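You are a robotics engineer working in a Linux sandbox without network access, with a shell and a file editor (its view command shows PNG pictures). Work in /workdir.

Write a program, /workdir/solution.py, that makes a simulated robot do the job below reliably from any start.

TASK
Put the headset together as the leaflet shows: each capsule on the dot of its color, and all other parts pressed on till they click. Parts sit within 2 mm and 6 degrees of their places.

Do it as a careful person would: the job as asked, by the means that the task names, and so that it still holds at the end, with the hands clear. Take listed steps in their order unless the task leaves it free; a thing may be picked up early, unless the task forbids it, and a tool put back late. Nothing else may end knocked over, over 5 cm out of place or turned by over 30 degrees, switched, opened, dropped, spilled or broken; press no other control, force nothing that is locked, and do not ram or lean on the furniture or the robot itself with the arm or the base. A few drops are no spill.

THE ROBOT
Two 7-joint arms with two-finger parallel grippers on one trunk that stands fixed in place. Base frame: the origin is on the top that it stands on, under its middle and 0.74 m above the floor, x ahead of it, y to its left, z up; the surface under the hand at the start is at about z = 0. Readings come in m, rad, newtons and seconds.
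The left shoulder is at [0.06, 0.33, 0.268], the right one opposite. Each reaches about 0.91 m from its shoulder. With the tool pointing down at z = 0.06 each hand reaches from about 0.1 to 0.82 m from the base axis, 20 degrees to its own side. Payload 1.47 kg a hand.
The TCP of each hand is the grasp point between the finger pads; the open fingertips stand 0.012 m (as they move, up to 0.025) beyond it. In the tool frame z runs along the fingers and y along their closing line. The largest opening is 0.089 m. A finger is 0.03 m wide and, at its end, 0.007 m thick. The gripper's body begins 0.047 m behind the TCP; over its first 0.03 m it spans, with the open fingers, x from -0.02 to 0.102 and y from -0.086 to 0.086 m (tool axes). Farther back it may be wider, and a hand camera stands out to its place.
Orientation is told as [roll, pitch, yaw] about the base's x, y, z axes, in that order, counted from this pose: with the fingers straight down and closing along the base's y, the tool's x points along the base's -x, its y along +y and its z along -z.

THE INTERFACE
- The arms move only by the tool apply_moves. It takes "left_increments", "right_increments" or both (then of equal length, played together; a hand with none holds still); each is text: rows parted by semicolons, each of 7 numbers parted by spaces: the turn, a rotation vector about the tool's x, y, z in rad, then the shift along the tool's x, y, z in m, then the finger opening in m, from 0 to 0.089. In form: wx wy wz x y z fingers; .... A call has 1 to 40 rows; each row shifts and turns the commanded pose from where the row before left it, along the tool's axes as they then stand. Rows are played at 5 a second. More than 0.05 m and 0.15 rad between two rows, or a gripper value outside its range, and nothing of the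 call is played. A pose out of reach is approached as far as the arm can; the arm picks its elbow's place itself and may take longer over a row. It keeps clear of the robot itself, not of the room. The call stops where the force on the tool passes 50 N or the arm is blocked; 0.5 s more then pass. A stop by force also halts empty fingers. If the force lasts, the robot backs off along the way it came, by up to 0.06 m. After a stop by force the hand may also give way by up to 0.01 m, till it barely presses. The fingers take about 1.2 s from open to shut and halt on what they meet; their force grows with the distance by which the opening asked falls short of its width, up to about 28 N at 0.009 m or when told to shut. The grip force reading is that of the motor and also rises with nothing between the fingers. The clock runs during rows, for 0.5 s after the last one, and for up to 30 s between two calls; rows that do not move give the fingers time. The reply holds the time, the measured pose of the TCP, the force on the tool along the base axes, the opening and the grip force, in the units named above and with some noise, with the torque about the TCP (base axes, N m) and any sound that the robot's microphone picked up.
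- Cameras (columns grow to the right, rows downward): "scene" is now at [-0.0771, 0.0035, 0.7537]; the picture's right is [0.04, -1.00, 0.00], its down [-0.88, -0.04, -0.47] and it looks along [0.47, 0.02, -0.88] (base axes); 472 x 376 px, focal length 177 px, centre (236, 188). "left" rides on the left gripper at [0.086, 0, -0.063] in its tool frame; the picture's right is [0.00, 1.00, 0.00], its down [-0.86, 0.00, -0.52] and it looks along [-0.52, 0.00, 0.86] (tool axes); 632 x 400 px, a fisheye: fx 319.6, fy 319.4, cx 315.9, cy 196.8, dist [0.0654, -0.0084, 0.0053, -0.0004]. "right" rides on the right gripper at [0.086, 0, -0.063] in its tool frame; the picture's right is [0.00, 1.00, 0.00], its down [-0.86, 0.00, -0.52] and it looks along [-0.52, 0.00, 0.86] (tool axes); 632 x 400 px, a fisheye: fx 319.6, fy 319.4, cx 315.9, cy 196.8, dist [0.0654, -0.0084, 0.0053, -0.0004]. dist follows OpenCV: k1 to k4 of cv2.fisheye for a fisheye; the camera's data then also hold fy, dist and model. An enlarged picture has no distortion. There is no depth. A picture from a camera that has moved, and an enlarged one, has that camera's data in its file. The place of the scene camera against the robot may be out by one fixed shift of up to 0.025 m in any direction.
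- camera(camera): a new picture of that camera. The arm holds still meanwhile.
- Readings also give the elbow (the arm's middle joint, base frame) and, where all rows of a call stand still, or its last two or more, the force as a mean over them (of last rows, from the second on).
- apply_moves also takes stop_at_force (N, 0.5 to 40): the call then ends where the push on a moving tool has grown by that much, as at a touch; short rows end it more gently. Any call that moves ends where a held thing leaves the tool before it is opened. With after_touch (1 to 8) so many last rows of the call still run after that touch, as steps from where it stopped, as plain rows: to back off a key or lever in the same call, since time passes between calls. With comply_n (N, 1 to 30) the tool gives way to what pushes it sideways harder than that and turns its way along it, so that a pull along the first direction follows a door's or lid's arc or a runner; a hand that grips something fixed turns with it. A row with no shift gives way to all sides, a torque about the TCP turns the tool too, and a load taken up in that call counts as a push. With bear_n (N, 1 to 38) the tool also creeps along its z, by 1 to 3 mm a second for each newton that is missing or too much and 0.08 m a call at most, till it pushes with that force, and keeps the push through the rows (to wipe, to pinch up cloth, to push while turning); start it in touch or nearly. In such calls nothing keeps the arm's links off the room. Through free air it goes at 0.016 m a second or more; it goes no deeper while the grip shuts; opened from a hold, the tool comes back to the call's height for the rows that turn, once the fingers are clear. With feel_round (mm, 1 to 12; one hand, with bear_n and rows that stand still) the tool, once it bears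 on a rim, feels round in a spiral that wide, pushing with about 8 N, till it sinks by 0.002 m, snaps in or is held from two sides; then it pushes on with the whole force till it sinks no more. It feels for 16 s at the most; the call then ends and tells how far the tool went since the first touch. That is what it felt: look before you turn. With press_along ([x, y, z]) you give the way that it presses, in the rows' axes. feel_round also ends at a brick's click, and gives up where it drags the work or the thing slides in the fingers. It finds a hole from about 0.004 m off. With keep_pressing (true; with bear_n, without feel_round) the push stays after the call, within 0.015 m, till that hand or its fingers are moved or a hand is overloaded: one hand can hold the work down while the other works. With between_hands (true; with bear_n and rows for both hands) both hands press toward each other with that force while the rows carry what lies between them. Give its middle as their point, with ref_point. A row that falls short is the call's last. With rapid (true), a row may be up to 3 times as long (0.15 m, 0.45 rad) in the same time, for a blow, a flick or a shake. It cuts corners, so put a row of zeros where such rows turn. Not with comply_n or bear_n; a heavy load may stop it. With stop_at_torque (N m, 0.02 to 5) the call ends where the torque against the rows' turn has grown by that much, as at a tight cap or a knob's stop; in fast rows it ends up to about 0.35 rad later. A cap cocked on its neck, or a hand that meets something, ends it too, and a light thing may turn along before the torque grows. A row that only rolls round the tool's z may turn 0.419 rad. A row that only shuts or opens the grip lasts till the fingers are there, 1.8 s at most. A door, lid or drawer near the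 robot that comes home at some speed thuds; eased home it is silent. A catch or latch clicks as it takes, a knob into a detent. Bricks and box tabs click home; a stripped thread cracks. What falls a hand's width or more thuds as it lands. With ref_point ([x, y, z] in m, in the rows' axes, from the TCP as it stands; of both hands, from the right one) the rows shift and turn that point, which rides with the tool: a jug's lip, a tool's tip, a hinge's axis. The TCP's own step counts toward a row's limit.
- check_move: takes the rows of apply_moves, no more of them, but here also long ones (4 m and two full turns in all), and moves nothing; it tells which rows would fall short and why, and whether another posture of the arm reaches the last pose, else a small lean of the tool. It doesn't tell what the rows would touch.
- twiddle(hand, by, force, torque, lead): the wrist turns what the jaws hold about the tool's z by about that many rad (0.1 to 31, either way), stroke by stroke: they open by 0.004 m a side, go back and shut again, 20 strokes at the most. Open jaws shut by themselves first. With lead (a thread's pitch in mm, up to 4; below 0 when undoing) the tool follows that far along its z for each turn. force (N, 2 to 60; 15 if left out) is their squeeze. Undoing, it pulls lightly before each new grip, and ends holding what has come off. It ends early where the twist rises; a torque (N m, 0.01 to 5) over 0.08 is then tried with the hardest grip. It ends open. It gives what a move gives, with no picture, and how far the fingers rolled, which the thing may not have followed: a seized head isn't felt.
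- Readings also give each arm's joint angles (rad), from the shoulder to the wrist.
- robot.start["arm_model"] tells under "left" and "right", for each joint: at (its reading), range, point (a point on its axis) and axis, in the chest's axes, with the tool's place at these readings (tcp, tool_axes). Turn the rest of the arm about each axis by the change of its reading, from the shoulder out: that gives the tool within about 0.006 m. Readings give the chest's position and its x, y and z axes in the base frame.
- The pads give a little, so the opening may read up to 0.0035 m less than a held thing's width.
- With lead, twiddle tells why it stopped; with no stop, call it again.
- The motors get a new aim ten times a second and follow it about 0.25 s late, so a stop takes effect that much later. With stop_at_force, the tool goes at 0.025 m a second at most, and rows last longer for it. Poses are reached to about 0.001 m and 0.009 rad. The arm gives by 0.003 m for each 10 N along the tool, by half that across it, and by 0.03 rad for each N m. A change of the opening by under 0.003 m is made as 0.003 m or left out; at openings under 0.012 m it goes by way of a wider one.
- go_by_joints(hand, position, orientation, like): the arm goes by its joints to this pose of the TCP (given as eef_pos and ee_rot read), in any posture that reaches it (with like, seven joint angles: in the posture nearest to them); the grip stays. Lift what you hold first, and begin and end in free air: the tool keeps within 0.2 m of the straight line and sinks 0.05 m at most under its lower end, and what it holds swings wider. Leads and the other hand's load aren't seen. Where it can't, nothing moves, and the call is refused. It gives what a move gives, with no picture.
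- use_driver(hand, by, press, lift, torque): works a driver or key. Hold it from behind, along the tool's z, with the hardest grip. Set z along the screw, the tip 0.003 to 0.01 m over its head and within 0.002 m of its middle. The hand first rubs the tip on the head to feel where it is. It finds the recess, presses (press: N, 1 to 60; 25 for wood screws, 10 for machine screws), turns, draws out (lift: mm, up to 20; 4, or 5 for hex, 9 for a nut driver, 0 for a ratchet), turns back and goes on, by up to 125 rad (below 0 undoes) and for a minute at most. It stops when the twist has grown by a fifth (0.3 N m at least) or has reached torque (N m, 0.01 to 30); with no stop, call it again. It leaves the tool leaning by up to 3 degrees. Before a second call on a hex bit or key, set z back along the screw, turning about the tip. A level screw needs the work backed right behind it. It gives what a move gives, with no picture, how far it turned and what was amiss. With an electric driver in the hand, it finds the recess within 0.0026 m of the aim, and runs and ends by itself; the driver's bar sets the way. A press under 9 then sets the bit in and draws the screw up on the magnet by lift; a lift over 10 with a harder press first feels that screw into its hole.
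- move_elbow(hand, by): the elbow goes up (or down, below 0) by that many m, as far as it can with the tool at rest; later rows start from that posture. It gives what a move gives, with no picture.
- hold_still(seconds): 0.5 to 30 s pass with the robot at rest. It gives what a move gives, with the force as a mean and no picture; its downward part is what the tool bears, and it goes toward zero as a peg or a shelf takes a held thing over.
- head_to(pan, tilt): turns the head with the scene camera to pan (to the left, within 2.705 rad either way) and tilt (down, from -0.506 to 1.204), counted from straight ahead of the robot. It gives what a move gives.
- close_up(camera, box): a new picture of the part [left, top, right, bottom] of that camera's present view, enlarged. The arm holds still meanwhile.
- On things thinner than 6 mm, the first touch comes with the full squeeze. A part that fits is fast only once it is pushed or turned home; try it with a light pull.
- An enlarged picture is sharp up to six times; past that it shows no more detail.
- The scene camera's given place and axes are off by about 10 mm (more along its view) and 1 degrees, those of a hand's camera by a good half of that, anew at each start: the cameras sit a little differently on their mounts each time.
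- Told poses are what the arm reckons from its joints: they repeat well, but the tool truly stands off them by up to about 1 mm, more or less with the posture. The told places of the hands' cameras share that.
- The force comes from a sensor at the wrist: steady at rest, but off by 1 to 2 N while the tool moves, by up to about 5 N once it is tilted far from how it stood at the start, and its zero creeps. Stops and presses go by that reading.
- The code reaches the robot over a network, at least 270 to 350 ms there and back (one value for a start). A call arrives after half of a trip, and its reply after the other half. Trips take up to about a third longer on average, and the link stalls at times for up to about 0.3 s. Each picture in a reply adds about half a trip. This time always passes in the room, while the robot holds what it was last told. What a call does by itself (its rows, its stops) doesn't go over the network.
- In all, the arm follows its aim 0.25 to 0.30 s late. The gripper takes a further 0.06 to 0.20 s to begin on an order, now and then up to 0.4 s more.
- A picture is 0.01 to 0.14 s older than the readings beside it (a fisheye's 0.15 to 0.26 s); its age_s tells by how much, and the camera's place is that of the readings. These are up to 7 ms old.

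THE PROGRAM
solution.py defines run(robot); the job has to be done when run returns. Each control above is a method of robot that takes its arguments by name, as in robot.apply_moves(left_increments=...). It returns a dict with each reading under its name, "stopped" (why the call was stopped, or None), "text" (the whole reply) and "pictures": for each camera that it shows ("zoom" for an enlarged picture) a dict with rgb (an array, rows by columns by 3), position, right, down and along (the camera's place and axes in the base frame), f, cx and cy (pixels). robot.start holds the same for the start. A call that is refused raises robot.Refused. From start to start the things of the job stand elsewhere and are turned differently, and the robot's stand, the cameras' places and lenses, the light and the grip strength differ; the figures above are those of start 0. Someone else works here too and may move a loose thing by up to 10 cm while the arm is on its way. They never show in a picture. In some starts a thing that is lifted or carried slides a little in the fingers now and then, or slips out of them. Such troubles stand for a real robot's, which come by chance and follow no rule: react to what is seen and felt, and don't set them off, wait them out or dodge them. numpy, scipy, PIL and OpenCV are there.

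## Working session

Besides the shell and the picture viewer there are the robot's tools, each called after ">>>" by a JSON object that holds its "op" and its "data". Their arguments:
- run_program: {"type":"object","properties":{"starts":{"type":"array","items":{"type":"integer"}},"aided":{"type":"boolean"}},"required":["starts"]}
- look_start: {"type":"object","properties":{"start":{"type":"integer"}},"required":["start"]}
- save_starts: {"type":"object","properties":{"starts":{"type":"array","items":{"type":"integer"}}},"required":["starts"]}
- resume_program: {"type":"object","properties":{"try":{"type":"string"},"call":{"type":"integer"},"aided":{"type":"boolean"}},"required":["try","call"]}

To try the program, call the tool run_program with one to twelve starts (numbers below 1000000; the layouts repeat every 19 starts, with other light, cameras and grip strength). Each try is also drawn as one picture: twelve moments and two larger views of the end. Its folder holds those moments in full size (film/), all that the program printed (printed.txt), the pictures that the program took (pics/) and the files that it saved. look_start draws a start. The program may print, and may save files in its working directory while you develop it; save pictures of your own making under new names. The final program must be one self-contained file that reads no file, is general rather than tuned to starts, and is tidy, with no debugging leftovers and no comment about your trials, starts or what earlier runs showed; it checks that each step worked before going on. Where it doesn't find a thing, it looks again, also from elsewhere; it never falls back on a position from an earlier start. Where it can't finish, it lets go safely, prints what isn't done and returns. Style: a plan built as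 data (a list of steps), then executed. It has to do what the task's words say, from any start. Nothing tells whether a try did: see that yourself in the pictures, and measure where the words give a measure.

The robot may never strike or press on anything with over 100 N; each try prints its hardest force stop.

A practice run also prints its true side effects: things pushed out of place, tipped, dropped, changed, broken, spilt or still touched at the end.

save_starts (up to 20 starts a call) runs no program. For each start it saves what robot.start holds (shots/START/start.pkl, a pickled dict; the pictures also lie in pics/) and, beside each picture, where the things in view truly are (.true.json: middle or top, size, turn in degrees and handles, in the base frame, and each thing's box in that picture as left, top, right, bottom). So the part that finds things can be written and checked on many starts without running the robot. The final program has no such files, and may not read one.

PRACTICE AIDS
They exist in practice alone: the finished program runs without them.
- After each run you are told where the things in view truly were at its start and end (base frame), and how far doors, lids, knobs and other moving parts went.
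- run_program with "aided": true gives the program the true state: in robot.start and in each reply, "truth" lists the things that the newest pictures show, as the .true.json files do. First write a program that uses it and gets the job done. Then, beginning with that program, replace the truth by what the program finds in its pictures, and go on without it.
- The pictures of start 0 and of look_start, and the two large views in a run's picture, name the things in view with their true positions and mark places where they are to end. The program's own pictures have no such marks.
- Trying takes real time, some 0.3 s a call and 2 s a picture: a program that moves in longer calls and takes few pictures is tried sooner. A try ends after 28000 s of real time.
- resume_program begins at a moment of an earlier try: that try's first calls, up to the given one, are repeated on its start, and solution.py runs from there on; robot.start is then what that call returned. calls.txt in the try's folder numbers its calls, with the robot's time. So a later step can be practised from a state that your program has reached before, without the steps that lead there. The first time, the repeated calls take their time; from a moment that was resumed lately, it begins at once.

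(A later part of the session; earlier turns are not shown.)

```bash
cd /workdir; cat src/s3_parts.py src/s4_hand.py
```

```text
# ----------------------------------------------------------------------------
# The headset. The frame's origin lies between its cups, y runs toward the band;
# a loose part's origin is the middle of its underside (for the boom, of its block).
# ----------------------------------------------------------------------------

CUPS = [(-50, 0), (50, 0)]
PEG = (-84, -27.1)
PIN = (52, -73.7)
BOOM_ARM = [(-0.3, -6), (1.1, -22.45), (6.3, -38.5), (16.5, -53.25), (32.45, -65.9), (46, -71.3)]

CAPSULE_SHAPE = (Shape().lathe([(0, 0), (14, 0), (14, 15.9), (13, 16.9), (0, 16.9)])
                 .ring(10.5, 17.05).ring(4.1, 17.05, count=36))
GRILLE_SHAPE = Shape().lathe([(0, 13.6), (20.1, 13.6), (20.1, 0.9), (21, 0), (23.5, 0), (23.5, 15.1),
                              (22, 16.6), (0, 16.6)])
CUSHION_SHAPE = Shape().lathe(
    [(25.1, 0), (26, 0), (27.55, 0.95), (27.95, 4.2), (28.7, 8.8), (28.15, 12.5), (27.15, 15.05),
     (25.2, 16.6), (22, 17), (19, 16.6), (16.55, 15.35), (16, 13.4), (16.15, 8.3), (25.1, 8.3)],
    smooth=range(1, 12))
FOAM_SHAPE = Shape().lathe([(0, 0), (9.5, 0), (10.45, 13.75), (9.55, 17.5), (8.45, 20.55),
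                            (6.85, 22.3), (4.5, 23.4), (0, 23.4)], smooth=range(2, 7))
BOOM_SHAPE = (Shape().prism(rectangle(0, 0, 8, 8), 0, 12.9, 0.9, 0.6, crease=False)
              .prism(strip(BOOM_ARM, 2.9), 0, 8.8)
              .lathe([(0, 0), (8.5, 0), (8.5, 8.9), (7.5, 9.9), (4.45, 9.9), (4.45, 22.85),
                      (3.45, 23.85), (0, 23.85)], PIN, count=36))


def on_band(first, last, count, radius=73.6):
    """Points along the band between two angles (degrees)."""
    return radial(np.radians(np.linspace(first, last, count)))[:, :2] * radius + [0, 87.7]


def frame_shape():
    shape = Shape().prism(strip(on_band(6.5, 173.5, 15), 2.5), 0.3, 17.9, 2.5, 0.4, crease=False)
    shape.prism(strip(on_band(54, 126, 7, 68.2), 3), 0.5, 18.1, 2.5)
    shape.prism([(-72.35, -4.9), (-89.55, -19.95), (-92.35, -23.55), (-93, -28.55), (-90.9, -33.1),
                 (-86.7, -35.8), (-81.45, -35.8), (-58.85, -20.9)], 0.6, 2, 1.1)
    shape.prism(rectangle(*PEG, 3.8, 2.4), 1, 9.4, 0.7, 0.5)
    for cup in CUPS:
        shape.lathe([(0, 0.4), (25.45, 0.4), (25.45, 8.3), (20, 8.9), (20, 12.7), (18.8, 13.9),
                     (15.45, 13.9), (14.45, 12.9), (14.45, 5.1), (0, 5.1)], cup)
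        shape.ring(11, 5.15, cup)
        shape.prism(rectangle(cup[0], 29.7, 7.8, 9.7), -0.5, 8.2, bevel=0.9, crease=False)
    return shape


def posts_along(line, count, radius, top):
    line = np.array(line, float)
    at = np.linspace(0, len(line) - 1, count)
    xs, ys = (np.interp(at, np.arange(len(line)), values) for values in line.T)
    return [(x, y, radius, top) for x, y in zip(xs, ys)]


# Where to grip a thing: the middle of the pads (x, y, height of the fingertips), the hand's
# yaws, the thing's width there, and the opening to ask for.
Hold = namedtuple("Hold", "at yaws width squeeze")
# How a part goes on: the height of its underside when it is home, how far above that it may come
# to rest unpressed, the height from which it is lowered straight, from where the fingertips press it,
# with which forces in turn, and the point between the pads about which it droops.
Mounting = namedtuple("Mounting", "home play lead press forces pivot", defaults=[(0, 0, 0)])
# `patch` lies where the thing has its colour; `posts` fill the room that it takes up.
# `lever` is about half its length, or 0 if it is round.
# A part is mounted in its first hold; the others serve to shift it.
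Kind = namedtuple("Kind", "name shape colour patch posts lever holds mounting")

ACROSS = np.array([-np.pi / 2, np.pi / 2])
FIRM = (24, 32, 38)


def round_holds(height, width, squeeze):
    return [Hold((0, 0, tips), [0], width, squeeze) for tips in (height, 2)]


def capsule(colour):
    return Kind(f"{colour} capsule", CAPSULE_SHAPE, colour, circle(12.2, 16.9), [(0, 0, 14, 17)], 0,
                round_holds(10, 28, 16), Mounting(5.1, 4, 12, Hold((0, 0, 21), [0], 20, 20), ()))


BLUE_CAPSULE, RED_CAPSULE = capsule("blue"), capsule("red")
GRILLE = Kind("grille", GRILLE_SHAPE, "grey", circle(19, 16.6), [(0, 0, 23.5, 16.6)], 0,
              round_holds(6, 47, 35), Mounting(9.0, 3.3, 9, Hold((0, 0, 21), [0], 20, 20), FIRM))
CUSHION = Kind("cushion", CUSHION_SHAPE, "black", circle(22, 17), [(0, 0, 28.7, 17)], 0,
               round_holds(5, 57.4, 54.5), Mounting(19.0, 3.3, 10, Hold((0, 0, 21), [0], 36, 36), FIRM))
FOAM = Kind("foam", FOAM_SHAPE, "orange", circle(3, 15), [(0, 0, 10.5, 23.4)], 0,
            round_holds(4, 20.9, 19.5), Mounting(12.8, 6, 17, Hold((0, 0, 28), [0], 0, 0), (9, 16, 24)))
BOOM = Kind("boom", BOOM_SHAPE, None, None,
            [(0, 0, 9.5, 12.4), (*PIN, 8.5, 10), (*PIN, 4.5, 24), *posts_along(BOOM_ARM, 16, 3.3, 8.7)], 45,
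            [Hold((0, -17, 2), ACROSS, 15.8, 0), Hold((0, 0, 2), ACROSS, 15.8, 0),
             Hold((*PIN, 2), np.radians([-42, -22, -2, 138, 158, 178]), 17, 0)],
            Mounting(2.8, 3.6, 10, Hold((0, -8, 17), ACROSS, 0, 0), FIRM, (0, -4.5, 7.8)))
BAND_HOLDS = [Hold((*on_band(angle, angle, 1, radius)[0], 3), np.radians(angle) + ACROSS, width, 0)
              for angle, radius, width in ((90, 70.3, 12.5), (28, 72.8, 7), (152, 72.8, 7))]
FRAME = Kind("frame", frame_shape(), None, None,
             [(*PEG, 4.5, 10), (*PEG, 9, 3), (-73, -17, 11, 3),
              *posts_along(on_band(-45, 225, 19), 48, 4, 18), *posts_along(on_band(54, 126, 7, 68), 12, 4, 18),
              *((x, y, radius, 14) for x, _ in CUPS for y, radius in ((0, 25.5), (30, 12)))],
             80, [BAND_HOLDS[0], *BAND_HOLDS], None)


def colour_name(colour, table):
    """What a colour is called, judged against the table's colour close by."""
    red, green, blue = colour / table
    if max(red, green, blue) < 0.4 or min(red, green, blue) > 0.73 * max(red, green, blue):
        return "black" if green < 0.55 else "grey"
    if blue > red:
        return "blue"
    return "red" if green - blue < 0.21 * (red - blue) else "orange"


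def footprint_gap(posts, others):
    """The gap on the table between two sets of posts."""
    apart = np.linalg.norm(posts[:, None, :2] - others[:, :2], axis=2)
    return (apart - posts[:, None, 2] - others[:, 2]).min(initial=1000)


def askew(pose):
    return pose.tilt > 0.1 or pose.p[2] > 3


class Thing:
    """A thing on the table. While it is not `found`, its pose is where it was last.

    One that has `fallen` may lie any way up, and on other things.
    """

    def __init__(self, kind, pose):
        self.kind, self.shape, self.own_posts = kind, kind.shape, np.array(kind.posts, float)
        self.pose, self.found, self.fallen, self.mistaken = pose, False, False, []
        self.clicked, self.doubted, self.presses = False, False, 0
        self.middle = Pose(np.mean([extreme(kind.shape.edges[:, :3], 0) for extreme in (np.min, np.max)], 0))
        self.spins = [Pose.level((0, 0, 0), yaw)
                      for yaw in ([0] if kind.lever else np.arange(24) * np.pi / 12)]

    def lose(self, near):
        self.pose, self.found, self.fallen = Pose(near.p * [1, 1, 0]), False, True
        self.doubted, self.presses = False, 0

    def lowest(self, pose):
        return pose(self.shape.edges[:, :3])[:, 2].min()

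    def posts(self, pose=None):
        pose, (_, _, radius, top) = pose or self.pose, self.own_posts.T
        middles = pose(self.own_posts[:, [0, 1, 3]] * [1, 1, 0.5])
        rise = top / 2 * abs(math.cos(pose.tilt)) + radius * math.sin(pose.tilt)
        return np.c_[middles[:, :2], radius, middles[:, 2] + rise]

    def rim(self):
        """Points round its underside, in its own axes."""
        return np.vstack([circle(radius, 0, 6) + [x, y, 0] for x, y, radius, _ in self.own_posts])

    def match(self, view, at=(0, 0, 0), radius=250):
        return Match((view, self.shape.around(at, radius)), lever=min(self.kind.lever, radius) or 20)

    def measure(self, view, guess, reach, at=(0, 0), radius=250):
        """Fits it, or its part round `at`, within `reach` of a guess and on the guess's level."""
        centre, turns = Pose([*at[:2], 0]), self.kind.lever > 0 and radius > 40
        fit = self.match(view, centre.p, radius).locate(
            guess * centre, [reach, reach, 0, 0, 0, turns * reach / 80], [3, 3, 0, 0, 0, turns * 0.04],
            step=min(2, reach / 2), tries=1 + 2 * (reach > 5))
        return fit._replace(pose=fit.pose * centre.inverse())

    def measure_freely(self, view, guess, reach):
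        """Fits it within `reach` of a guess, at whatever height and tilt."""
        fit = self.match(view, self.middle.p).locate(
            guess * self.middle, [reach] * 3 + [reach / 60] * 3, [10] * 3 + [0.2] * 3, tries=1)
        return fit._replace(pose=fit.pose * self.middle.inverse())

    def guess_fallen(self, view):
        """Where in the picture it may lie: leaning on something, on its side or upside down."""
        match, lever = self.match(view, self.middle.p), self.kind.lever
        if lever:
            tilts = [(0, 0, 0), *(radial(np.arange(4) * np.pi / 2) * 13 / lever)]
        else:
            tilts, match.lever = [(0, tilt, 0) for tilt in (0, 0.35, 0.7, np.pi / 2, np.pi)], 7
        for tilt in tilts:
            lying = Pose(view.on_table(view.size / 2), turn(tilt))
            start = lying.shifted(-UP * self.lowest(lying)) * self.middle
            turns = np.pi * (lever > 0 or 0 < tilt[1] < np.pi)
            for pose in match.search(start, [300, 300, 0, 0, 0, turns], 3 + lever / 20, keep=4):
                yield pose * self.middle.inverse()

    def has_its_colour(self, view, pose):
        return self.kind.colour is None or self.kind.colour == colour_name(
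            view.colour(pose(self.kind.patch)), view.colour(circle(45, 0) + pose.p * [1, 1, 0]))


class Frame(Thing):
    """The frame, and the parts that have been put on it in the steps of the plan."""

    def __init__(self, pose):
        super().__init__(FRAME, pose)
        self.seats = {"peg": PEG, "pin": np.add(PEG, PIN)}
        self.parts = {}

    def seat(self, step):
        return Pose([*self.seats[step.seat], step.kind.mounting.home])

    def note(self, step, part):
        """Notes that the step's part is on its seat now, or with None that it is not."""
        self.parts = {done: on for done, on in {**self.parts, step: part}.items() if on}
        self.shape = Shape().join(FRAME.shape)
        for done, on in self.parts.items():
            self.shape.join(on.shape, self.seat(done).p, edges=on.clicked)
        self.own_posts = np.vstack([FRAME.posts, *(on.posts(self.seat(done))
                                                   for done, on in self.parts.items())])

    def has_its_colour(self, view, pose):
        """Reads the dots in the cups, as long as they are bare."""
        if self.parts:
            return True
        dots = np.array([view.colour(pose(circle(5, 5.1) + [*cup, 0])) for cup in CUPS])
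        blueness = (dots[:, 2] - dots[:, 0]) / (dots[:, 2] + dots[:, 0] + 1)
        if np.ptp(blueness) > 0.4:
            self.seats.update({"blue dot": CUPS[blueness.argmax()], "red dot": CUPS[blueness.argmin()]})
        return np.ptp(blueness) > 0.4


# ----------------------------------------------------------------------------
# A hand. Its pose is level when the fingers point down: z up, x away from its camera.
# ----------------------------------------------------------------------------

TOOL_AXES = np.diag([-1.0, 1.0, -1.0])
WIDEST = 89.0
WIDE_BOX, FINGER_BOX = [126, 0, 506, 380], [156, 80, 476, 400]
WRIST = UP * 270
SIDEWAYS = Pose(R=turn([np.pi / 2, 0, 0]))
# A finger's layers (pad, plate, rib, link): half width, height over the tip, corner radius, depths.
FINGER = [(14.57, 1.14, 2.59, 0, 1.93), (15.85, 0, 3.47, 1.93, 6.96), (7.85, 9.2, 3.36, 6.96, 13.9),
          (12, 41, 1, 7, 17), (12, 50, 1, 17, 23), (12, 55, 1, 23, 29), (12, 59, 1, 29, 70)]


class Setback(Exception):
    """Something did not go as planned."""


def fingertips(opening):
    """How far below the grasp point the fingertips are at this opening."""
    return float(np.interp(opening, [0, 16, 28, 47, 57, 70, 89],
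                           [24.4, 25.4, 25.1, 23.3, 21.7, 18.8, 12.3]))


def fingers_shape(opening, margin=0.0):
    """Both fingers, to be placed by SIDEWAYS; only the outline of their ends counts as edges."""
    shape, tip = Shape(), -fingertips(opening)
    for side, (half, bottom, radius, near, far) in itertools.product((-1, 1), FINGER):
        shape.prism(rounded(half + margin, tip + bottom - margin, tip + 75, radius),
                    *sorted(side * (opening / 2 + np.array([near - margin, far + margin]))), 1.0)
    shape.edges = shape.edges[shape.edges[:, 1] < tip + 28]
    shape.edges[:, 12] = 0
    return shape


def hand_points(opening):
    """Points that fill out the fingers, their links, the gripper's body and the wrist."""
    tip, half = -fingertips(opening), opening / 2
    blocks = [((-16, -8, 0, 8, 16), (half, half + 7), (tip + 1, tip + 10, tip + 36)),
              ((-8, 0, 8), (half + 14,), (tip + 9, tip + 36)),
              ((-16, 16), (half + 35,), (tip + 45,)),
              ((-102, -60, -20, 20), (0, 43, 86), (47, 77)),
              ((-110, -30, 55), (0, 65), (120, 200, 280))]
    points = np.array([p for block in blocks for p in itertools.product(*block)], float)
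    return np.vstack([points, points * [1, -1, 1]])


class Hand:
    def __init__(self, robot, side):
        self.robot, self.side, self.reply = robot, side, robot.start
        self.asked = self.opening
        self.lens = robot.start["pictures"][side]
        self.first_pose = self.pose
        self.camera = self.pose.inverse() * told_place(self.lens)
        model = robot.start["arm_model"][side]
        self.base = np.array([*model["point"][0][:2], 0]) * 1000
        self.wrist_sense = np.sign(model["axis"][6][2])
        self.clicks, self.shunned = 0, []
        self.load = self.grip = None

    def reading(self, name):
        return np.array(self.reply[f"{self.side}_{name}"], float)

    @property
    def pose(self):
        return Pose(self.reading("eef_pos") * 1000,
                    Rotation.from_euler("xyz", self.reading("ee_rot")).as_matrix())

    @property
    def opening(self):
        return float(self.reading("width")) * 1000

    def bearing(self, point):
        return math.atan2(point[1] - self.base[1], point[0] - self.base[0])

    def twist(self, pose):
        """How far the wrist is wound; at 0, its middle, the camera faces the arm's base."""
        return wrap(pose.yaw - self.bearing(pose.p) - np.pi)

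    def reach(self, pose):
        """How far out from the arm's base the wrist stands."""
        return math.hypot(*(pose(WRIST) - self.base)[:2])

    def strain(self, pose):
        """How awkward a pose is for the arm: 0 at its easiest, infinite beyond its range."""
        reach, twist = self.reach(pose), self.twist(pose)
        if not 174 < reach < 780 or abs(twist) > 2.85:
            return np.inf
        folded = (max(0, 250 - reach) / 45) ** 2 + 8 * (reach < 212)
        return folded + (max(0, reach - 520) / 120) ** 2 + (twist / 2.2) ** 2 + self.misgivings(pose)

    def misgivings(self, pose):
        """Grows with each setback at a pose like this one."""
        return sum(math.exp(-np.sum(((failed(WRIST) - pose(WRIST)) / [60, 60, 200]) ** 2))
                   * (1.5 + 2 * math.exp(-np.sum((failed.R - pose.R) ** 2))) for failed in self.shunned)

    def setback(self, pose, why):
        self.shunned.append(pose)
        return Setback(why)

    def elbow(self, pose):
        """About where the elbow stands, from the lengths of the upper arm and the forearm."""
        wrist = pose(WRIST)
        out, up = self.reach(pose) - 76, wrist[2] - 268
        span = math.hypot(out, up)
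        slope = math.atan2(up, out) + math.acos(np.clip((span ** 2 + 298 ** 2 - 351 ** 2)
                                                        / (2 * 298 * span), -1, 1))
        return self.base + 298 * math.cos(slope) * radial(self.bearing(wrist))

    def detour(self, pose):
        """How far the hand has to go, its turn included."""
        here = self.pose
        return np.linalg.norm(pose.p - here.p) + 150 * abs(self.twist(pose) - self.twist(here))

    def polar(self, bearing, radius, height, twist=0.0, lean=0.0):
        return Pose.leaning(self.base + radius * radial(bearing) + UP * height,
                            bearing + np.pi + twist, lean)

    def arcs(self, start, goal):
        """Lists of poses by which to go: straight, or round the arm's base, far out or close in."""
        ends = np.array([(self.bearing(pose.p), self.twist(pose)) for pose in (start, goal)])
        bends = np.linspace(*ends, 3 + int(np.ptp(ends[:, 0]) / 0.5))[1:-1]
        return [[], *([self.polar(bearing, radius, 0, twist * share) for bearing, twist in bends]
                      for radius in (330, 250, 195) for share in (1, 0))]

    def route(self, goals, stride=40, swivel=0.135):
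        """Row poses through the goals, turning the way that keeps the wrist within its range."""
        at, poses = self.pose, []
        joint = self.reading("joint angles")[6] * self.wrist_sense
        wound = joint + wrap(self.twist(at) - joint)
        for goal in goals:
            swing = wrap(self.bearing(goal.p) - self.bearing(at.p))
            spin = wrap(goal.yaw - at.yaw)
            if abs(wound + spin - swing) > max(np.pi, abs(wound) + 0.2):
                spin = self.twist(goal) - wound + swing
            wound += spin - swing
            lean, new_lean = (Rotation.from_matrix(turn(-UP * pose.yaw) @ pose.R).as_rotvec()
                              for pose in (at, goal))
            count = math.ceil(max(1, np.linalg.norm(goal.p - at.p) / stride,
                                  math.hypot(spin, np.linalg.norm(new_lean - lean)) / swivel))
            for share in np.arange(1, count + 1) / count:
                poses.append(Pose(at.p + share * (goal.p - at.p), turn(UP * (at.yaw + share * spin))
                                  @ turn(lean + share * (new_lean - lean))))
            at = goal
        return poses

    def rows(self, poses, at, opening):
        rows = []
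        for pose in poses:
            step = at.inverse() * pose
            numbers = [*TOOL_AXES @ Rotation.from_matrix(step.R).as_rotvec(),
                       *TOOL_AXES @ step.p / 1000, opening / 1000]
            rows.append(" ".join(f"{n:.6f}" for n in numbers))
            at = pose
        return {f"{self.side}_increments": "; ".join(rows)}

    def can_follow(self, goals):
        poses = self.route(goals, 150, 0.5)
        try:
            reply = self.robot.check_move(**self.rows(poses, self.pose, self.asked))
        except self.robot.Refused:
            return False
        return "every row is in reach" in reply["text"]

    def play(self, poses, **options):
        """Plays the rows, and tells why they were stopped, if they were."""
        at = self.pose
        for i in range(0, len(poses), 40):
            self.reply = self.robot.apply_moves(**self.rows(poses[i:i + 40], at, self.asked), **options)
            self.clicks += any(word in str(self.reply.get("heard")) for word in ("snap", "click"))
            if self.load and "left the tool" in str(self.reply["stopped"]):
                self.lose_load()
            if self.reply["stopped"]:
                return self.reply["stopped"]
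            at = poses[i:i + 40][-1]
        return None

    @property
    def load_pose(self):
        return self.pose * self.grip.place.inverse()

    def lose_load(self):
        thing, self.load = self.load, None
        thing.lose(self.load_pose)
        raise Setback(f"the {thing.kind.name} has left the fingers")

    def gets_to(self, goal, stride, rest=2):
        """Moves straight through free air, and backs off from a touch; tells whether it arrived."""
        for _ in range(4):
            start = self.pose
            stopped = self.play(self.route([goal], stride) + [goal] * rest)
            if np.linalg.norm(self.reading("ft_force")) > 12:
                self.play(self.route([start], 10)[:4])
                return False
            miss = goal.inverse() * self.pose
            if not stopped and np.linalg.norm(miss.p) < 4 and miss.angle < 0.05:
                return True
            if "left the tool" not in str(stopped) and (stopped or np.allclose(self.pose.p, start.p, atol=2)):
                break
        return False

    def move(self, *goals, stride=40):
        for goal in goals:
            last = goal is goals[-1]
            if (last or self.detour(goal) > 4) and not self.gets_to(goal, stride, rest=2 * last):
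                raise self.setback(goals[-1], f"the {self.side} hand did not get through")

    def rise(self, by):
        """Goes straight up or, where the arm is folded too far for that, up and outward."""
        height, outward = self.pose.p[2] + by, radial(self.bearing(self.pose.p))
        if not any(self.gets_to(self.pose.shifted((height - self.pose.p[2]) * (UP + slant * outward)), 12)
                   for slant in (0, 0.5, 1, -0.5)):
            raise Setback(f"the {self.side} hand cannot rise")

    def set_fingers(self, opening):
        self.asked = min(opening, WIDEST)
        for _ in range(3):
            if not self.play([self.pose]):
                return

    def sink(self, height, force, stride=1.5):
        """Goes slowly straight down to a height; tells whether a touch of this force came first."""
        for _ in range(3):
            goal = self.pose.at_height(height)
            stopped = self.play(self.route([goal], stride), stop_at_force=force)
            if "left the tool" not in str(stopped):
                break
        if not stopped and self.pose.p[2] > height + 4:
            raise self.setback(goal, f"the {self.side} hand does not reach down there")
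        return bool(stopped)

    def descend(self, goal):
        """Goes over the goal, and feels its way down to it."""
        self.move(goal.at_height(self.pose.p[2]))
        if self.sink(goal.p[2], 5, stride=4):
            raise self.setback(goal, f"the {self.side} hand has met something")

    def line_up(self, goal):
        """Comes down to the goal and evens out what is left, in the arm's whole millimetres."""
        self.descend(goal.shifted(UP * 4))
        self.move(goal)
        for _ in range(2):
            miss = (goal.p - self.pose.p) * [1, 1, 0]
            if abs(miss).max() > 0.6:
                self.move(self.pose.shifted(np.round(miss) * (abs(miss) > 0.6)))

    def look(self, box=WIDE_BOX):
        zoom = self.robot.close_up(camera=self.side, box=box)["pictures"]["zoom"]
        fingers = fingers_shape(self.opening, 0.8), self.pose * SIDEWAYS
        return View(zoom, self.pose * self.camera, [fingers])

    def calibrate(self):
        """Finds the camera's true place on the hand from the outline of the fingers."""
        for opening in (40, 52, 25):
            self.set_fingers(opening)
            self.set_fingers(opening)
            view = self.look(FINGER_BOX)
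            view.place, view.blockers = self.camera, []
            fit = Match((view, fingers_shape(self.opening)), axes=self.camera.R).locate(
                SIDEWAYS, [20, 20, 28, 0, 0, 0], [10, 10, 15, 0.012, 0.012, 0.012], step=1, tries=6)
            if fit.quality > 0.6:
                self.camera = SIDEWAYS * fit.pose.inverse() * self.camera
                return
            self.move(Pose.level(self.pose.p, self.pose.yaw - 0.2 * np.sign(self.twist(self.pose))))
        raise Setback(f"the {self.side} camera does not show its fingers")
```

```bash
cd /workdir; cat src/s5_room.py src/s6_bench.py src/s7_survey.py
```

```text
# ----------------------------------------------------------------------------
# What stands in the way: the walls, the leaflet on its stand, and the robot's own columns
# ----------------------------------------------------------------------------

LEAFLET_SLOPE = math.radians(60)


def leaflet_shape():
    """The sheet's border and the lines between its panels, from the middle of its foot."""
    sheet, shape = Pose(R=turn([LEAFLET_SLOPE, 0, 0])), Shape()
    lines = [[(x, 0, 0), (x, 306 if abs(x) > 200 else 277, 0)] for x in (-210, -101, 0, 101, 210)]
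    lines += [[(-210, y, 0), (210, y, 0)] for y in (9, 143, 277, 306)]
    for line in lines:
        shape.line(*sheet(line), sheet.R[:, 2], sheet.R[:, 2], gap=8)
    return shape


def find_leaflet(head_view, hand_views):
    shape = leaflet_shape()
    rough = Match(*((view, shape) for view in (head_view, *hand_views)), lever=200)
    fine = Match(*((view, shape) for view in hand_views), lever=200)

    def support(pose):
        """How many of its edges the pictures bear out, each camera being allowed its own error."""
        fits = [Match((view, shape), lever=200).locate(
            pose, [error] * 3 + [0, 0, 0.03], [10] * 3 + [0.02] * 3, step=5, tries=1)
            for view, error in zip((head_view, *hand_views), (35, 15, 15))]
        return sum((fit.quality - 0.2) * fit.count for fit in fits)

    guesses = rough.search(Pose.level([470, 0, 0], -np.pi / 2), [340, 560, 0, 0, 0, 1.4], 16, keep=12)
    return max((fine.locate(guess, [16, 16, 0, 0, 0, 0.08], [10, 10, 0, 0, 0, 0.05], step=5, tries=1).pose
                for guess in guesses), key=support)


def find_walls(view, sight_gap):
    """The lines (outward normal, distance) where the pale table meets strongly coloured walls."""
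    low, high = view.image.min(2), view.image.max(2)
    painted = ((low < 0.3 * high) & (high > 30)).astype(np.uint8)
    spots = view.on_table(np.dstack(np.meshgrid(*map(np.arange, view.size))))
    bare = in_sight(view.place.p, spots, lambda points: sight_gap(points) - 25, 300)
    pale = ((low > 0.4 * high) & (high > 60) & bare).astype(np.uint8)
    distances, along = np.arange(200, 1200, 10.0), np.arange(-1200, 1200, 15.0)
    normals = radial(np.radians(np.arange(360)))
    support = []
    for normal in normals:
        cells = distances[:, None, None] * normal + along[:, None] * np.cross(UP, normal)
        pixels = view.project(cells).astype(np.float32)
        before, beyond = (cv2.remap(mask, pixels, None, cv2.INTER_NEAREST) for mask in (pale, painted))
        support.append(sum((before[4 - k:-4 - k or None] & beyond[4 + k:len(beyond) - 4 + k]).sum(1)
                           for k in (1, 2, 4)) * 5)
    lengths, at = np.max(support, axis=1), distances[4 + np.argmax(support, axis=1)]
    first = np.argmax(lengths + np.roll(lengths, 90))
    return [(normals[i], at[i]) for i in (first, first - 90) if lengths[i] > 100]


class Room:
    def __init__(self, head_picture, hands, hand_views):
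        head_view = View(head_picture, told_place(head_picture))
        self.leaflet = find_leaflet(head_view, hand_views)
        self.walls = find_walls(head_view, self.leaflet_gap)
        self.columns = [(0, 0, 52, 800), *((*hand.base[:2], radius, top) for hand in hands
                                           for radius, top in ((64, 12), (48, 200), (75, 330)))]
        self.feet = np.vstack([np.array(self.columns)[:, :2],
                               self.leaflet([(-210, 0, 0), (210, 0, 0)])[:, :2]])

    def wall_gap(self, points):
        gaps = [distance - 45 - points @ normal for normal, distance in self.walls]
        return np.min([np.full(points.shape[:-1], 1000.0), *gaps], axis=0)

    def leaflet_gap(self, points):
        x, y, z = np.moveaxis(self.leaflet.inverse()(points), -1, 0)
        in_front = z * math.cos(LEAFLET_SLOPE) - y * math.sin(LEAFLET_SLOPE)
        return np.max([abs(x) - 210, in_front, y - 195, z - 267], axis=0) - 6

    def column_gap(self, points):
        return post_gap(points, self.columns)

    def sight_gap(self, points):
        return np.minimum(self.leaflet_gap(points), self.column_gap(points))

    def clearance(self, posts):
        """How far a thing's posts stand from all of it."""
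        feet = posts[:, :3] * [1, 1, 0]
        return np.min(np.minimum(self.sight_gap(feet), self.wall_gap(feet) + 45) - posts[:, 2])

    def gaps(self, hand, pose, points):
        """The room that a hand's points and its arm leave to the leaflet, the walls and the robot."""
        wrist = pose(WRIST)[:2]
        mast = segment_gap(np.zeros(2), hand.base[:2], wrist) - 70
        shoulder = np.linalg.norm(wrist - hand.base[:2] * [1, -1]) - 210
        return (self.leaflet_gap(points).min(),
                min(self.wall_gap(points).min(), self.wall_gap(hand.elbow(pose)) - 60),
                min(self.column_gap(points).min(), mast, shoulder))


# ----------------------------------------------------------------------------
# Finding a way for a hand
# ----------------------------------------------------------------------------

HOVER = 45.0
LEANS = (-0.52, -0.26, 0, 0.35, 0.7, 1.0)
# `place` is the hand's pose in the thing's axes; `quality` is that of the fit that measured it.
Grip = namedtuple("Grip", "hold place lean quality", defaults=(0, 0))


class Way(namedtuple("Way", "cost hand grip pose")):
    """A hand and its grip on a thing that is at `pose` (spun, if it is round)."""

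    @property
    def goal(self):
        return self.pose * self.grip.place


def grips(holds, leans=(0,)):
    """The grips in these holds. A leaning finger grips with the lower corner of its end."""
    return [Grip(hold, Pose.leaning(hold.at + UP * 4.4 * math.sin(-lean), yaw, lean)
                 * Pose([8 * (lean < 0), 0, fingertips(hold.width)]), lean)
            for hold in holds for yaw in hold.yaws for lean in leans]


def rescue_grips(thing, pose):
    """The grips on a thing that lies askew, with what each costs; the fingers close level."""
    for hold, spin in itertools.product(thing.kind.holds[1:], thing.spins):
        waist = pose([*hold.at[:2], thing.own_posts[0, 3] / 2])
        for across in (pose * spin).R @ radial(np.add(hold.yaws, np.pi / 2))[..., None]:
            if abs(across[2, 0]) > (0.35 if thing.kind.lever else 0.14):
                continue
            for lean, aside, depth in itertools.product(LEANS, (-11, -5, 0, 5, 11), (8, 3.5, -2)):
                goal = (Pose.leaning(waist, math.atan2(-across[0, 0], across[1, 0]), lean)
                        * Pose([aside, 0, fingertips(hold.width) - depth]))
                place = pose.inverse() * goal
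                left = righting_lean(place) - np.clip(righting_lean(place), LEANS[0], LEANS[-1])
                yield Grip(hold, place), ([abs(aside), 8 - depth, abs(lean), abs(across[2, 0]), abs(left)]
                                          @ np.array([0.1, 0.3, 1.5, 6, 8]))


def righting_lean(place):
    """How the hand has to lean for a thing in this grip to stand upright."""
    return math.atan2(-place.R[2, 0], place.R[2, 2])


def righted(thing, grip):
    """The grip as it counts for standing a thing on the table, as nearly upright as the hand can."""
    yaw = math.atan2(-grip.place.R[0, 1], grip.place.R[1, 1])
    hand = Pose.leaning((0, 0, 0), yaw, np.clip(righting_lean(grip.place), LEANS[0], LEANS[-1]))
    held = hand * grip.place.inverse()
    lowest = min(thing.lowest(held), hand(hand_points(grip.hold.width))[:, 2].min() - 1)
    return grip._replace(place=hand.shifted(-held.at_height(lowest).p))


def cheapest(ways):
    return min([way.cost for way in ways], default=np.inf)


def shortfall(gap, wanted):
    return np.maximum(0, 1 - gap / wanted) ** 2


class Bench:
    """The hands, the room, and the things on the table."""

    def __init__(self, robot):
        self.hands = [Hand(robot, side) for side in ("left", "right")]
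        self.things, self.frame, self.room = [], None, None

    def loose(self):
        """The things that lie on the table by themselves, as far as is known."""
        taken = [*self.frame.parts.values(), *(hand.load for hand in self.hands)]
        return [thing for thing in self.things if thing not in taken]

    def posts(self, *but):
        return np.vstack([np.zeros((0, 4)), *(thing.posts() for thing in self.loose()
                                              if thing.found and thing not in but)])

    def cost(self, hand, pose, opening, posts):
        """How awkward and how tight it is for the hand to stand at a pose; infinite if it can't."""
        cost = hand.strain(pose)
        if cost == np.inf:
            return cost
        points = pose(hand_points(opening))
        posts = posts[(posts[:, 3] > points[:, 2].min() - 1.5)
                      & (np.linalg.norm(posts[:, :2] - pose.p[:2], axis=1) < 170)]
        things = post_gap(points[points[:, 2] < 60], posts).min(initial=100)
        leaflet, walls, robot = self.room.gaps(hand, pose, points)
        if things < 2 or min(leaflet, walls, points[:, 2].min()) < 0 or robot < -30:
            return np.inf
        return cost + shortfall(np.array([things, leaflet, robot]), [12, 25, 40]) @ [3, 2, 2]

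    def ways(self, hand, grip, thing, pose, posts, slack=14):
        """The ways for a hand to have a thing at a pose in this grip."""
        poses = [pose * spin for spin in thing.spins]
        ways = [Way(self.cost(hand, pose * grip.place, grip.hold.width + slack, posts) - 3 * grip.lean,
                    hand, grip, pose) for pose in poses]
        return [way for way in ways if way.cost < np.inf]

    def rescues(self, thing, pose):
        posts, choice = self.posts(thing), list(rescue_grips(thing, pose))
        ways = [Way(cost + self.cost(hand, pose * grip.place, grip.hold.width + 14, posts), hand, grip, pose)
                for hand in self.hands for grip, cost in choice]
        return [way for way in ways if way.cost < np.inf]

    def paths(self, hand, goal):
        """Lists of poses that lead the hand through free air to the goal, from the best on."""
        start, posts = hand.pose, self.posts()
        body = hand_points(max(hand.opening, hand.asked))
        if hand.load:
            body = np.vstack([body, hand.grip.place.inverse()(hand.load.rim())])

        def gaps(poses):
            points = np.array([pose(body) for pose in poses])
            return np.c_[post_gap(points[:, body[:, 2] < 60], posts).min(1),
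                         [self.room.gaps(hand, *pair) for pair in zip(poses, points)],
                         [hand.reach(pose) - 170 for pose in poses]]

        least = np.minimum(gaps([start, goal]).min(0) - 2, [4, 4, 0, -35, 0])
        rated, floor = [], max(start.p[2], goal.p[2])
        for arc in hand.arcs(start, goal):
            options = []
            for height in (floor, *(height for height in (floor + 25, 200, 340) if height > floor)):
                goals = [*(pose.at_height(height) for pose in (start, *arc, goal)), goal]
                along = gaps(hand.route(goals, 25, 0.25))
                if (along >= least).all():
                    options.append((len(along) / 15 + shortfall(along, [14, 30, 20, 40, 50]).sum(), goals))
            rated += sorted(options, key=lambda option: option[0])[:1]
        return [goals for _, goals in sorted(rated, key=lambda option: option[0])]

    def make_room(self, hand, goals):
        """Has the other hand rest where it is well clear of this one's way."""
        other, = (each for each in self.hands if each is not hand)
        swept = np.array([np.linspace(hand.base, pose.p, 8)[2:, :2]
                          for pose in (hand.pose, *hand.route(goals, 80, 9))]).reshape(-1, 2)

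        def gap(rest):
            return segment_gap(swept, (other.base + rest.p)[:2] / 2, rest.p[:2]).min()

        if gap(other.pose) > 290:
            return
        rests = [other.polar(bearing, radius, 330) for bearing in np.radians(np.arange(-120, 121, 15))
                 for radius in (300, 400)]
        rests = [rest for rest in rests if self.cost(other, rest, WIDEST, self.posts()) < 0.5]
        rests.sort(key=lambda rest: 0.1 * np.linalg.norm(rest.p - other.pose.p) - min(gap(rest), 400))
        for rest in rests[:8]:
            if gap(rest) < gap(other.pose) + 20:
                return
            for path in self.paths(other, rest)[:3]:
                if other.can_follow(path):
                    other.move(*path)
                    return

    def travel(self, hand, goal, then=()):
        """Takes the hand to the goal, if it gets there and could go on from there; tells whether."""
        for path in self.paths(hand, goal)[:3]:
            self.make_room(hand, [*path, *then])
            if hand.can_follow([*path, *then]):
                hand.move(*path, stride=25 if hand.load else 40)
                return True
        return False

    def approach(self, ways, ahead=0):
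        """Takes a hand to hover by the best of the ways that it can reach, and returns that way."""
        for _ in range(5 * bool(ways)):
            way = min(ways, key=lambda way: way.cost + way.hand.misgivings(way.goal)
                      + way.hand.detour(way.goal) / 600)
            hover = way.goal.shifted(UP * HOVER + ahead * radial(way.goal.yaw))
            if self.travel(way.hand, hover, [way.goal]):
                return way
            way.hand.shunned.append(way.goal)
        raise Setback("no hand gets there")

    def free_places(self, thing, near):
        """Poses at which the thing would lie free on the table, from the nearest on."""
        on_table = np.vstack([self.room.feet, *(each.posts()[:, :2] for each in self.things if each.found)])
        table = cv2.convexHull(on_table.astype(np.float32))[:, 0]
        others = self.posts(thing)
        if thing is not self.frame:
            others = np.vstack([others, Thing(BOOM, self.frame.pose * Pose([*PEG, 0])).posts()])
        moves = np.array(list(itertools.product(
            *[np.arange(-10, 11) * 40] * 2, np.arange(-5, 7) * np.pi / 6 if thing.kind.lever else [0])))
        for x, y, yaw in moves[np.argsort(np.linalg.norm(moves * [1, 1, thing.kind.lever], axis=1))]:
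            pose = Pose.level([near.p[0] + x, near.p[1] + y, 0], near.yaw + yaw)
            posts = thing.posts(pose)
            if (footprint_gap(posts, others) > 22 and in_polygon(table, *posts[:, :2].T).all()
                    and self.room.clearance(posts) > 25):
                yield pose


# ----------------------------------------------------------------------------
# Searching the table with the hands' cameras
# ----------------------------------------------------------------------------

class Survey:
    def __init__(self, bench):
        self.bench, room = bench, bench.room
        spots = np.array(list(itertools.product(np.arange(-200, 900, 30), np.arange(-900, 900, 30), [0.0])))
        self.spots = spots[(room.sight_gap(spots) > 0) & (room.wall_gap(spots) > -45)]
        self.stations = [(hand, pose) for hand in bench.hands for pose in itertools.starmap(
            hand.polar, itertools.product(np.radians(np.arange(-140, 141, 20)), (270, 390, 510), [300],
                                          (-1.6, -0.8, 0, 0.8, 1.6), (0.2, 0.54)))
                      if (pose.p[0] > 100 or abs(pose.p[1]) > abs(hand.base[1]))
                      and bench.cost(hand, pose, WIDEST, np.zeros((0, 4))) < 1]
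        self.cover = np.array([self.shown(pose * hand.camera) for hand, pose in self.stations])
        self.visits = np.zeros(len(self.stations))

    def shown(self, camera):
        """How well a picture from this place shows each spot: 0 to 1."""
        q = camera.inverse()(self.spots)
        off_axis = np.abs(q[:, :2] + [0, 0.1] * q[:, 2:]).max(1) / np.maximum(q[:, 2], 1)
        cover = np.clip((0.6 - off_axis) / 0.2, 0, 1) * np.clip((620 - np.linalg.norm(q, axis=1)) / 150, 0, 1)
        cover[cover > 0] *= in_sight(camera.p, self.spots[cover > 0], self.bench.room.sight_gap, 800)
        return cover

    def find_all(self):
        """Looks from place after place until nothing is missing, first where it was last."""
        unseen = np.ones(len(self.spots))
        for _ in range(16):
            missing = [thing for thing in self.bench.loose() if not thing.found]
            if not missing:
                return
            apart = np.array([np.linalg.norm(self.spots - thing.pose.p, axis=1) for thing in missing])
            interest = unseen * (np.exp(-(apart / 130) ** 2) + 0.1 * np.exp(-(apart / 450) ** 4)).sum(0)
            detour = np.array([hand.detour(pose) for hand, pose in self.stations])
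            best = np.argmax(self.cover @ interest / (1 + detour / 2000) / (1 + self.visits))
            self.visits[best] += 1
            hand, pose = self.stations[best]
            hand.asked = WIDEST
            if self.bench.travel(hand, pose):
                self.study(hand.look())
                unseen *= 1 - 0.93 * self.cover[best]
            else:
                self.visits[best] += 10
        missing = [thing for thing in self.bench.loose() if not thing.found]
        for thing in missing:
            thing.lose(thing.pose)
        if missing:
            raise Setback("not found: " + ", ".join(thing.kind.name for thing in missing))

    def study(self, view):
        """Checks the known things that a picture shows, and searches it for the missing ones."""
        bench = self.bench
        view.blank(bench.room.sight_gap, 800)
        whole = view.without([])
        for thing in sorted(bench.loose(), key=lambda thing: (thing is not bench.frame, not thing.found)):
            if thing.found and not thing.fallen and self.in_view(view, thing, thing.pose):
                self.adopt(view, thing, [thing.measure(view, thing.pose, 5)], 0.4)
            if not thing.found and not thing.fallen:
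                guesses = thing.match(view).search(
                    Pose(view.on_table(view.size / 2)), [300, 300, 0, 0, 0, np.pi * (thing.kind.lever > 0)],
                    3 + thing.kind.lever / 20, keep=6)
                self.adopt(view, thing, [thing.measure(view, guess, 5) for guess in guesses], 0.52)
            if thing.found:
                view.blank(lambda points, posts=thing.posts(): post_gap(points, posts), 40)
        for thing in bench.loose():
            if not thing.found and thing.fallen:
                rest = whole.without([other for other in bench.loose() if other.found])
                fits = [self.settled(rest, thing, guess) for guess in thing.guess_fallen(rest)]
                self.adopt(rest, thing, fits, 0.52)

    def settled(self, view, thing, guess):
        """Fits a fallen thing: one that nothing holds up stands level, unless it has tipped over."""
        fit = thing.measure_freely(view, guess, 2)
        posts = thing.posts(fit.pose)
        gap = min(footprint_gap(posts, self.bench.posts(thing)), self.bench.room.clearance(posts))
        if fit.pose.tilt > 1 or gap < 3 and askew(fit.pose):
            return fit
        return thing.measure(view, Pose.level(fit.pose.p * [1, 1, 0], fit.pose.yaw), 5)

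    def in_view(self, view, thing, pose):
        points = thinned(pose(thing.rim()), 40)
        clear = (view.within(view.project(points)) & view.unblocked(points)
                 & in_sight(view.place.p, points, self.bench.room.sight_gap, 800))
        return clear.mean() > 0.7 and view.scale(pose.p) > 0.8

    def could_be(self, thing, pose):
        """Whether there is room for the thing at this pose."""
        bench, frame = self.bench, self.bench.frame
        if not thing.fallen:
            return thing is frame or footprint_gap(thing.posts(pose), bench.posts(thing)) > -4
        twins = [frame.pose * frame.seat(step) for step in frame.parts if step.kind is thing.kind]
        twins += [other.pose for other in bench.loose() if other.found and other.kind is thing.kind]
        return -6 < thing.lowest(pose) < 38 and all(
            np.linalg.norm(twin(thing.middle.p) - pose(thing.middle.p)) > 15 for twin in twins)

    def adopt(self, view, thing, fits, least):
        """Takes the fit with the most to show for it that is clear, possible and of the right colour."""
        thing.found = False
        for fit in sorted(fits, key=lambda fit: (0.3 - fit.quality) * fit.count):
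            doubts = sum(np.linalg.norm(fit.pose.p - spot) < 10 for spot in thing.mistaken)
            if (fit.quality > least + 0.1 * doubts and self.could_be(thing, fit.pose)
                    and self.in_view(view, thing, fit.pose) and thing.has_its_colour(view, fit.pose)):
                thing.pose, thing.found = fit.pose, True
                break
        for other in self.bench.loose():
            if thing.found and other is not thing and not (thing.fallen or other.fallen):
                other.found &= footprint_gap(thing.posts(), other.posts()) > -4
```

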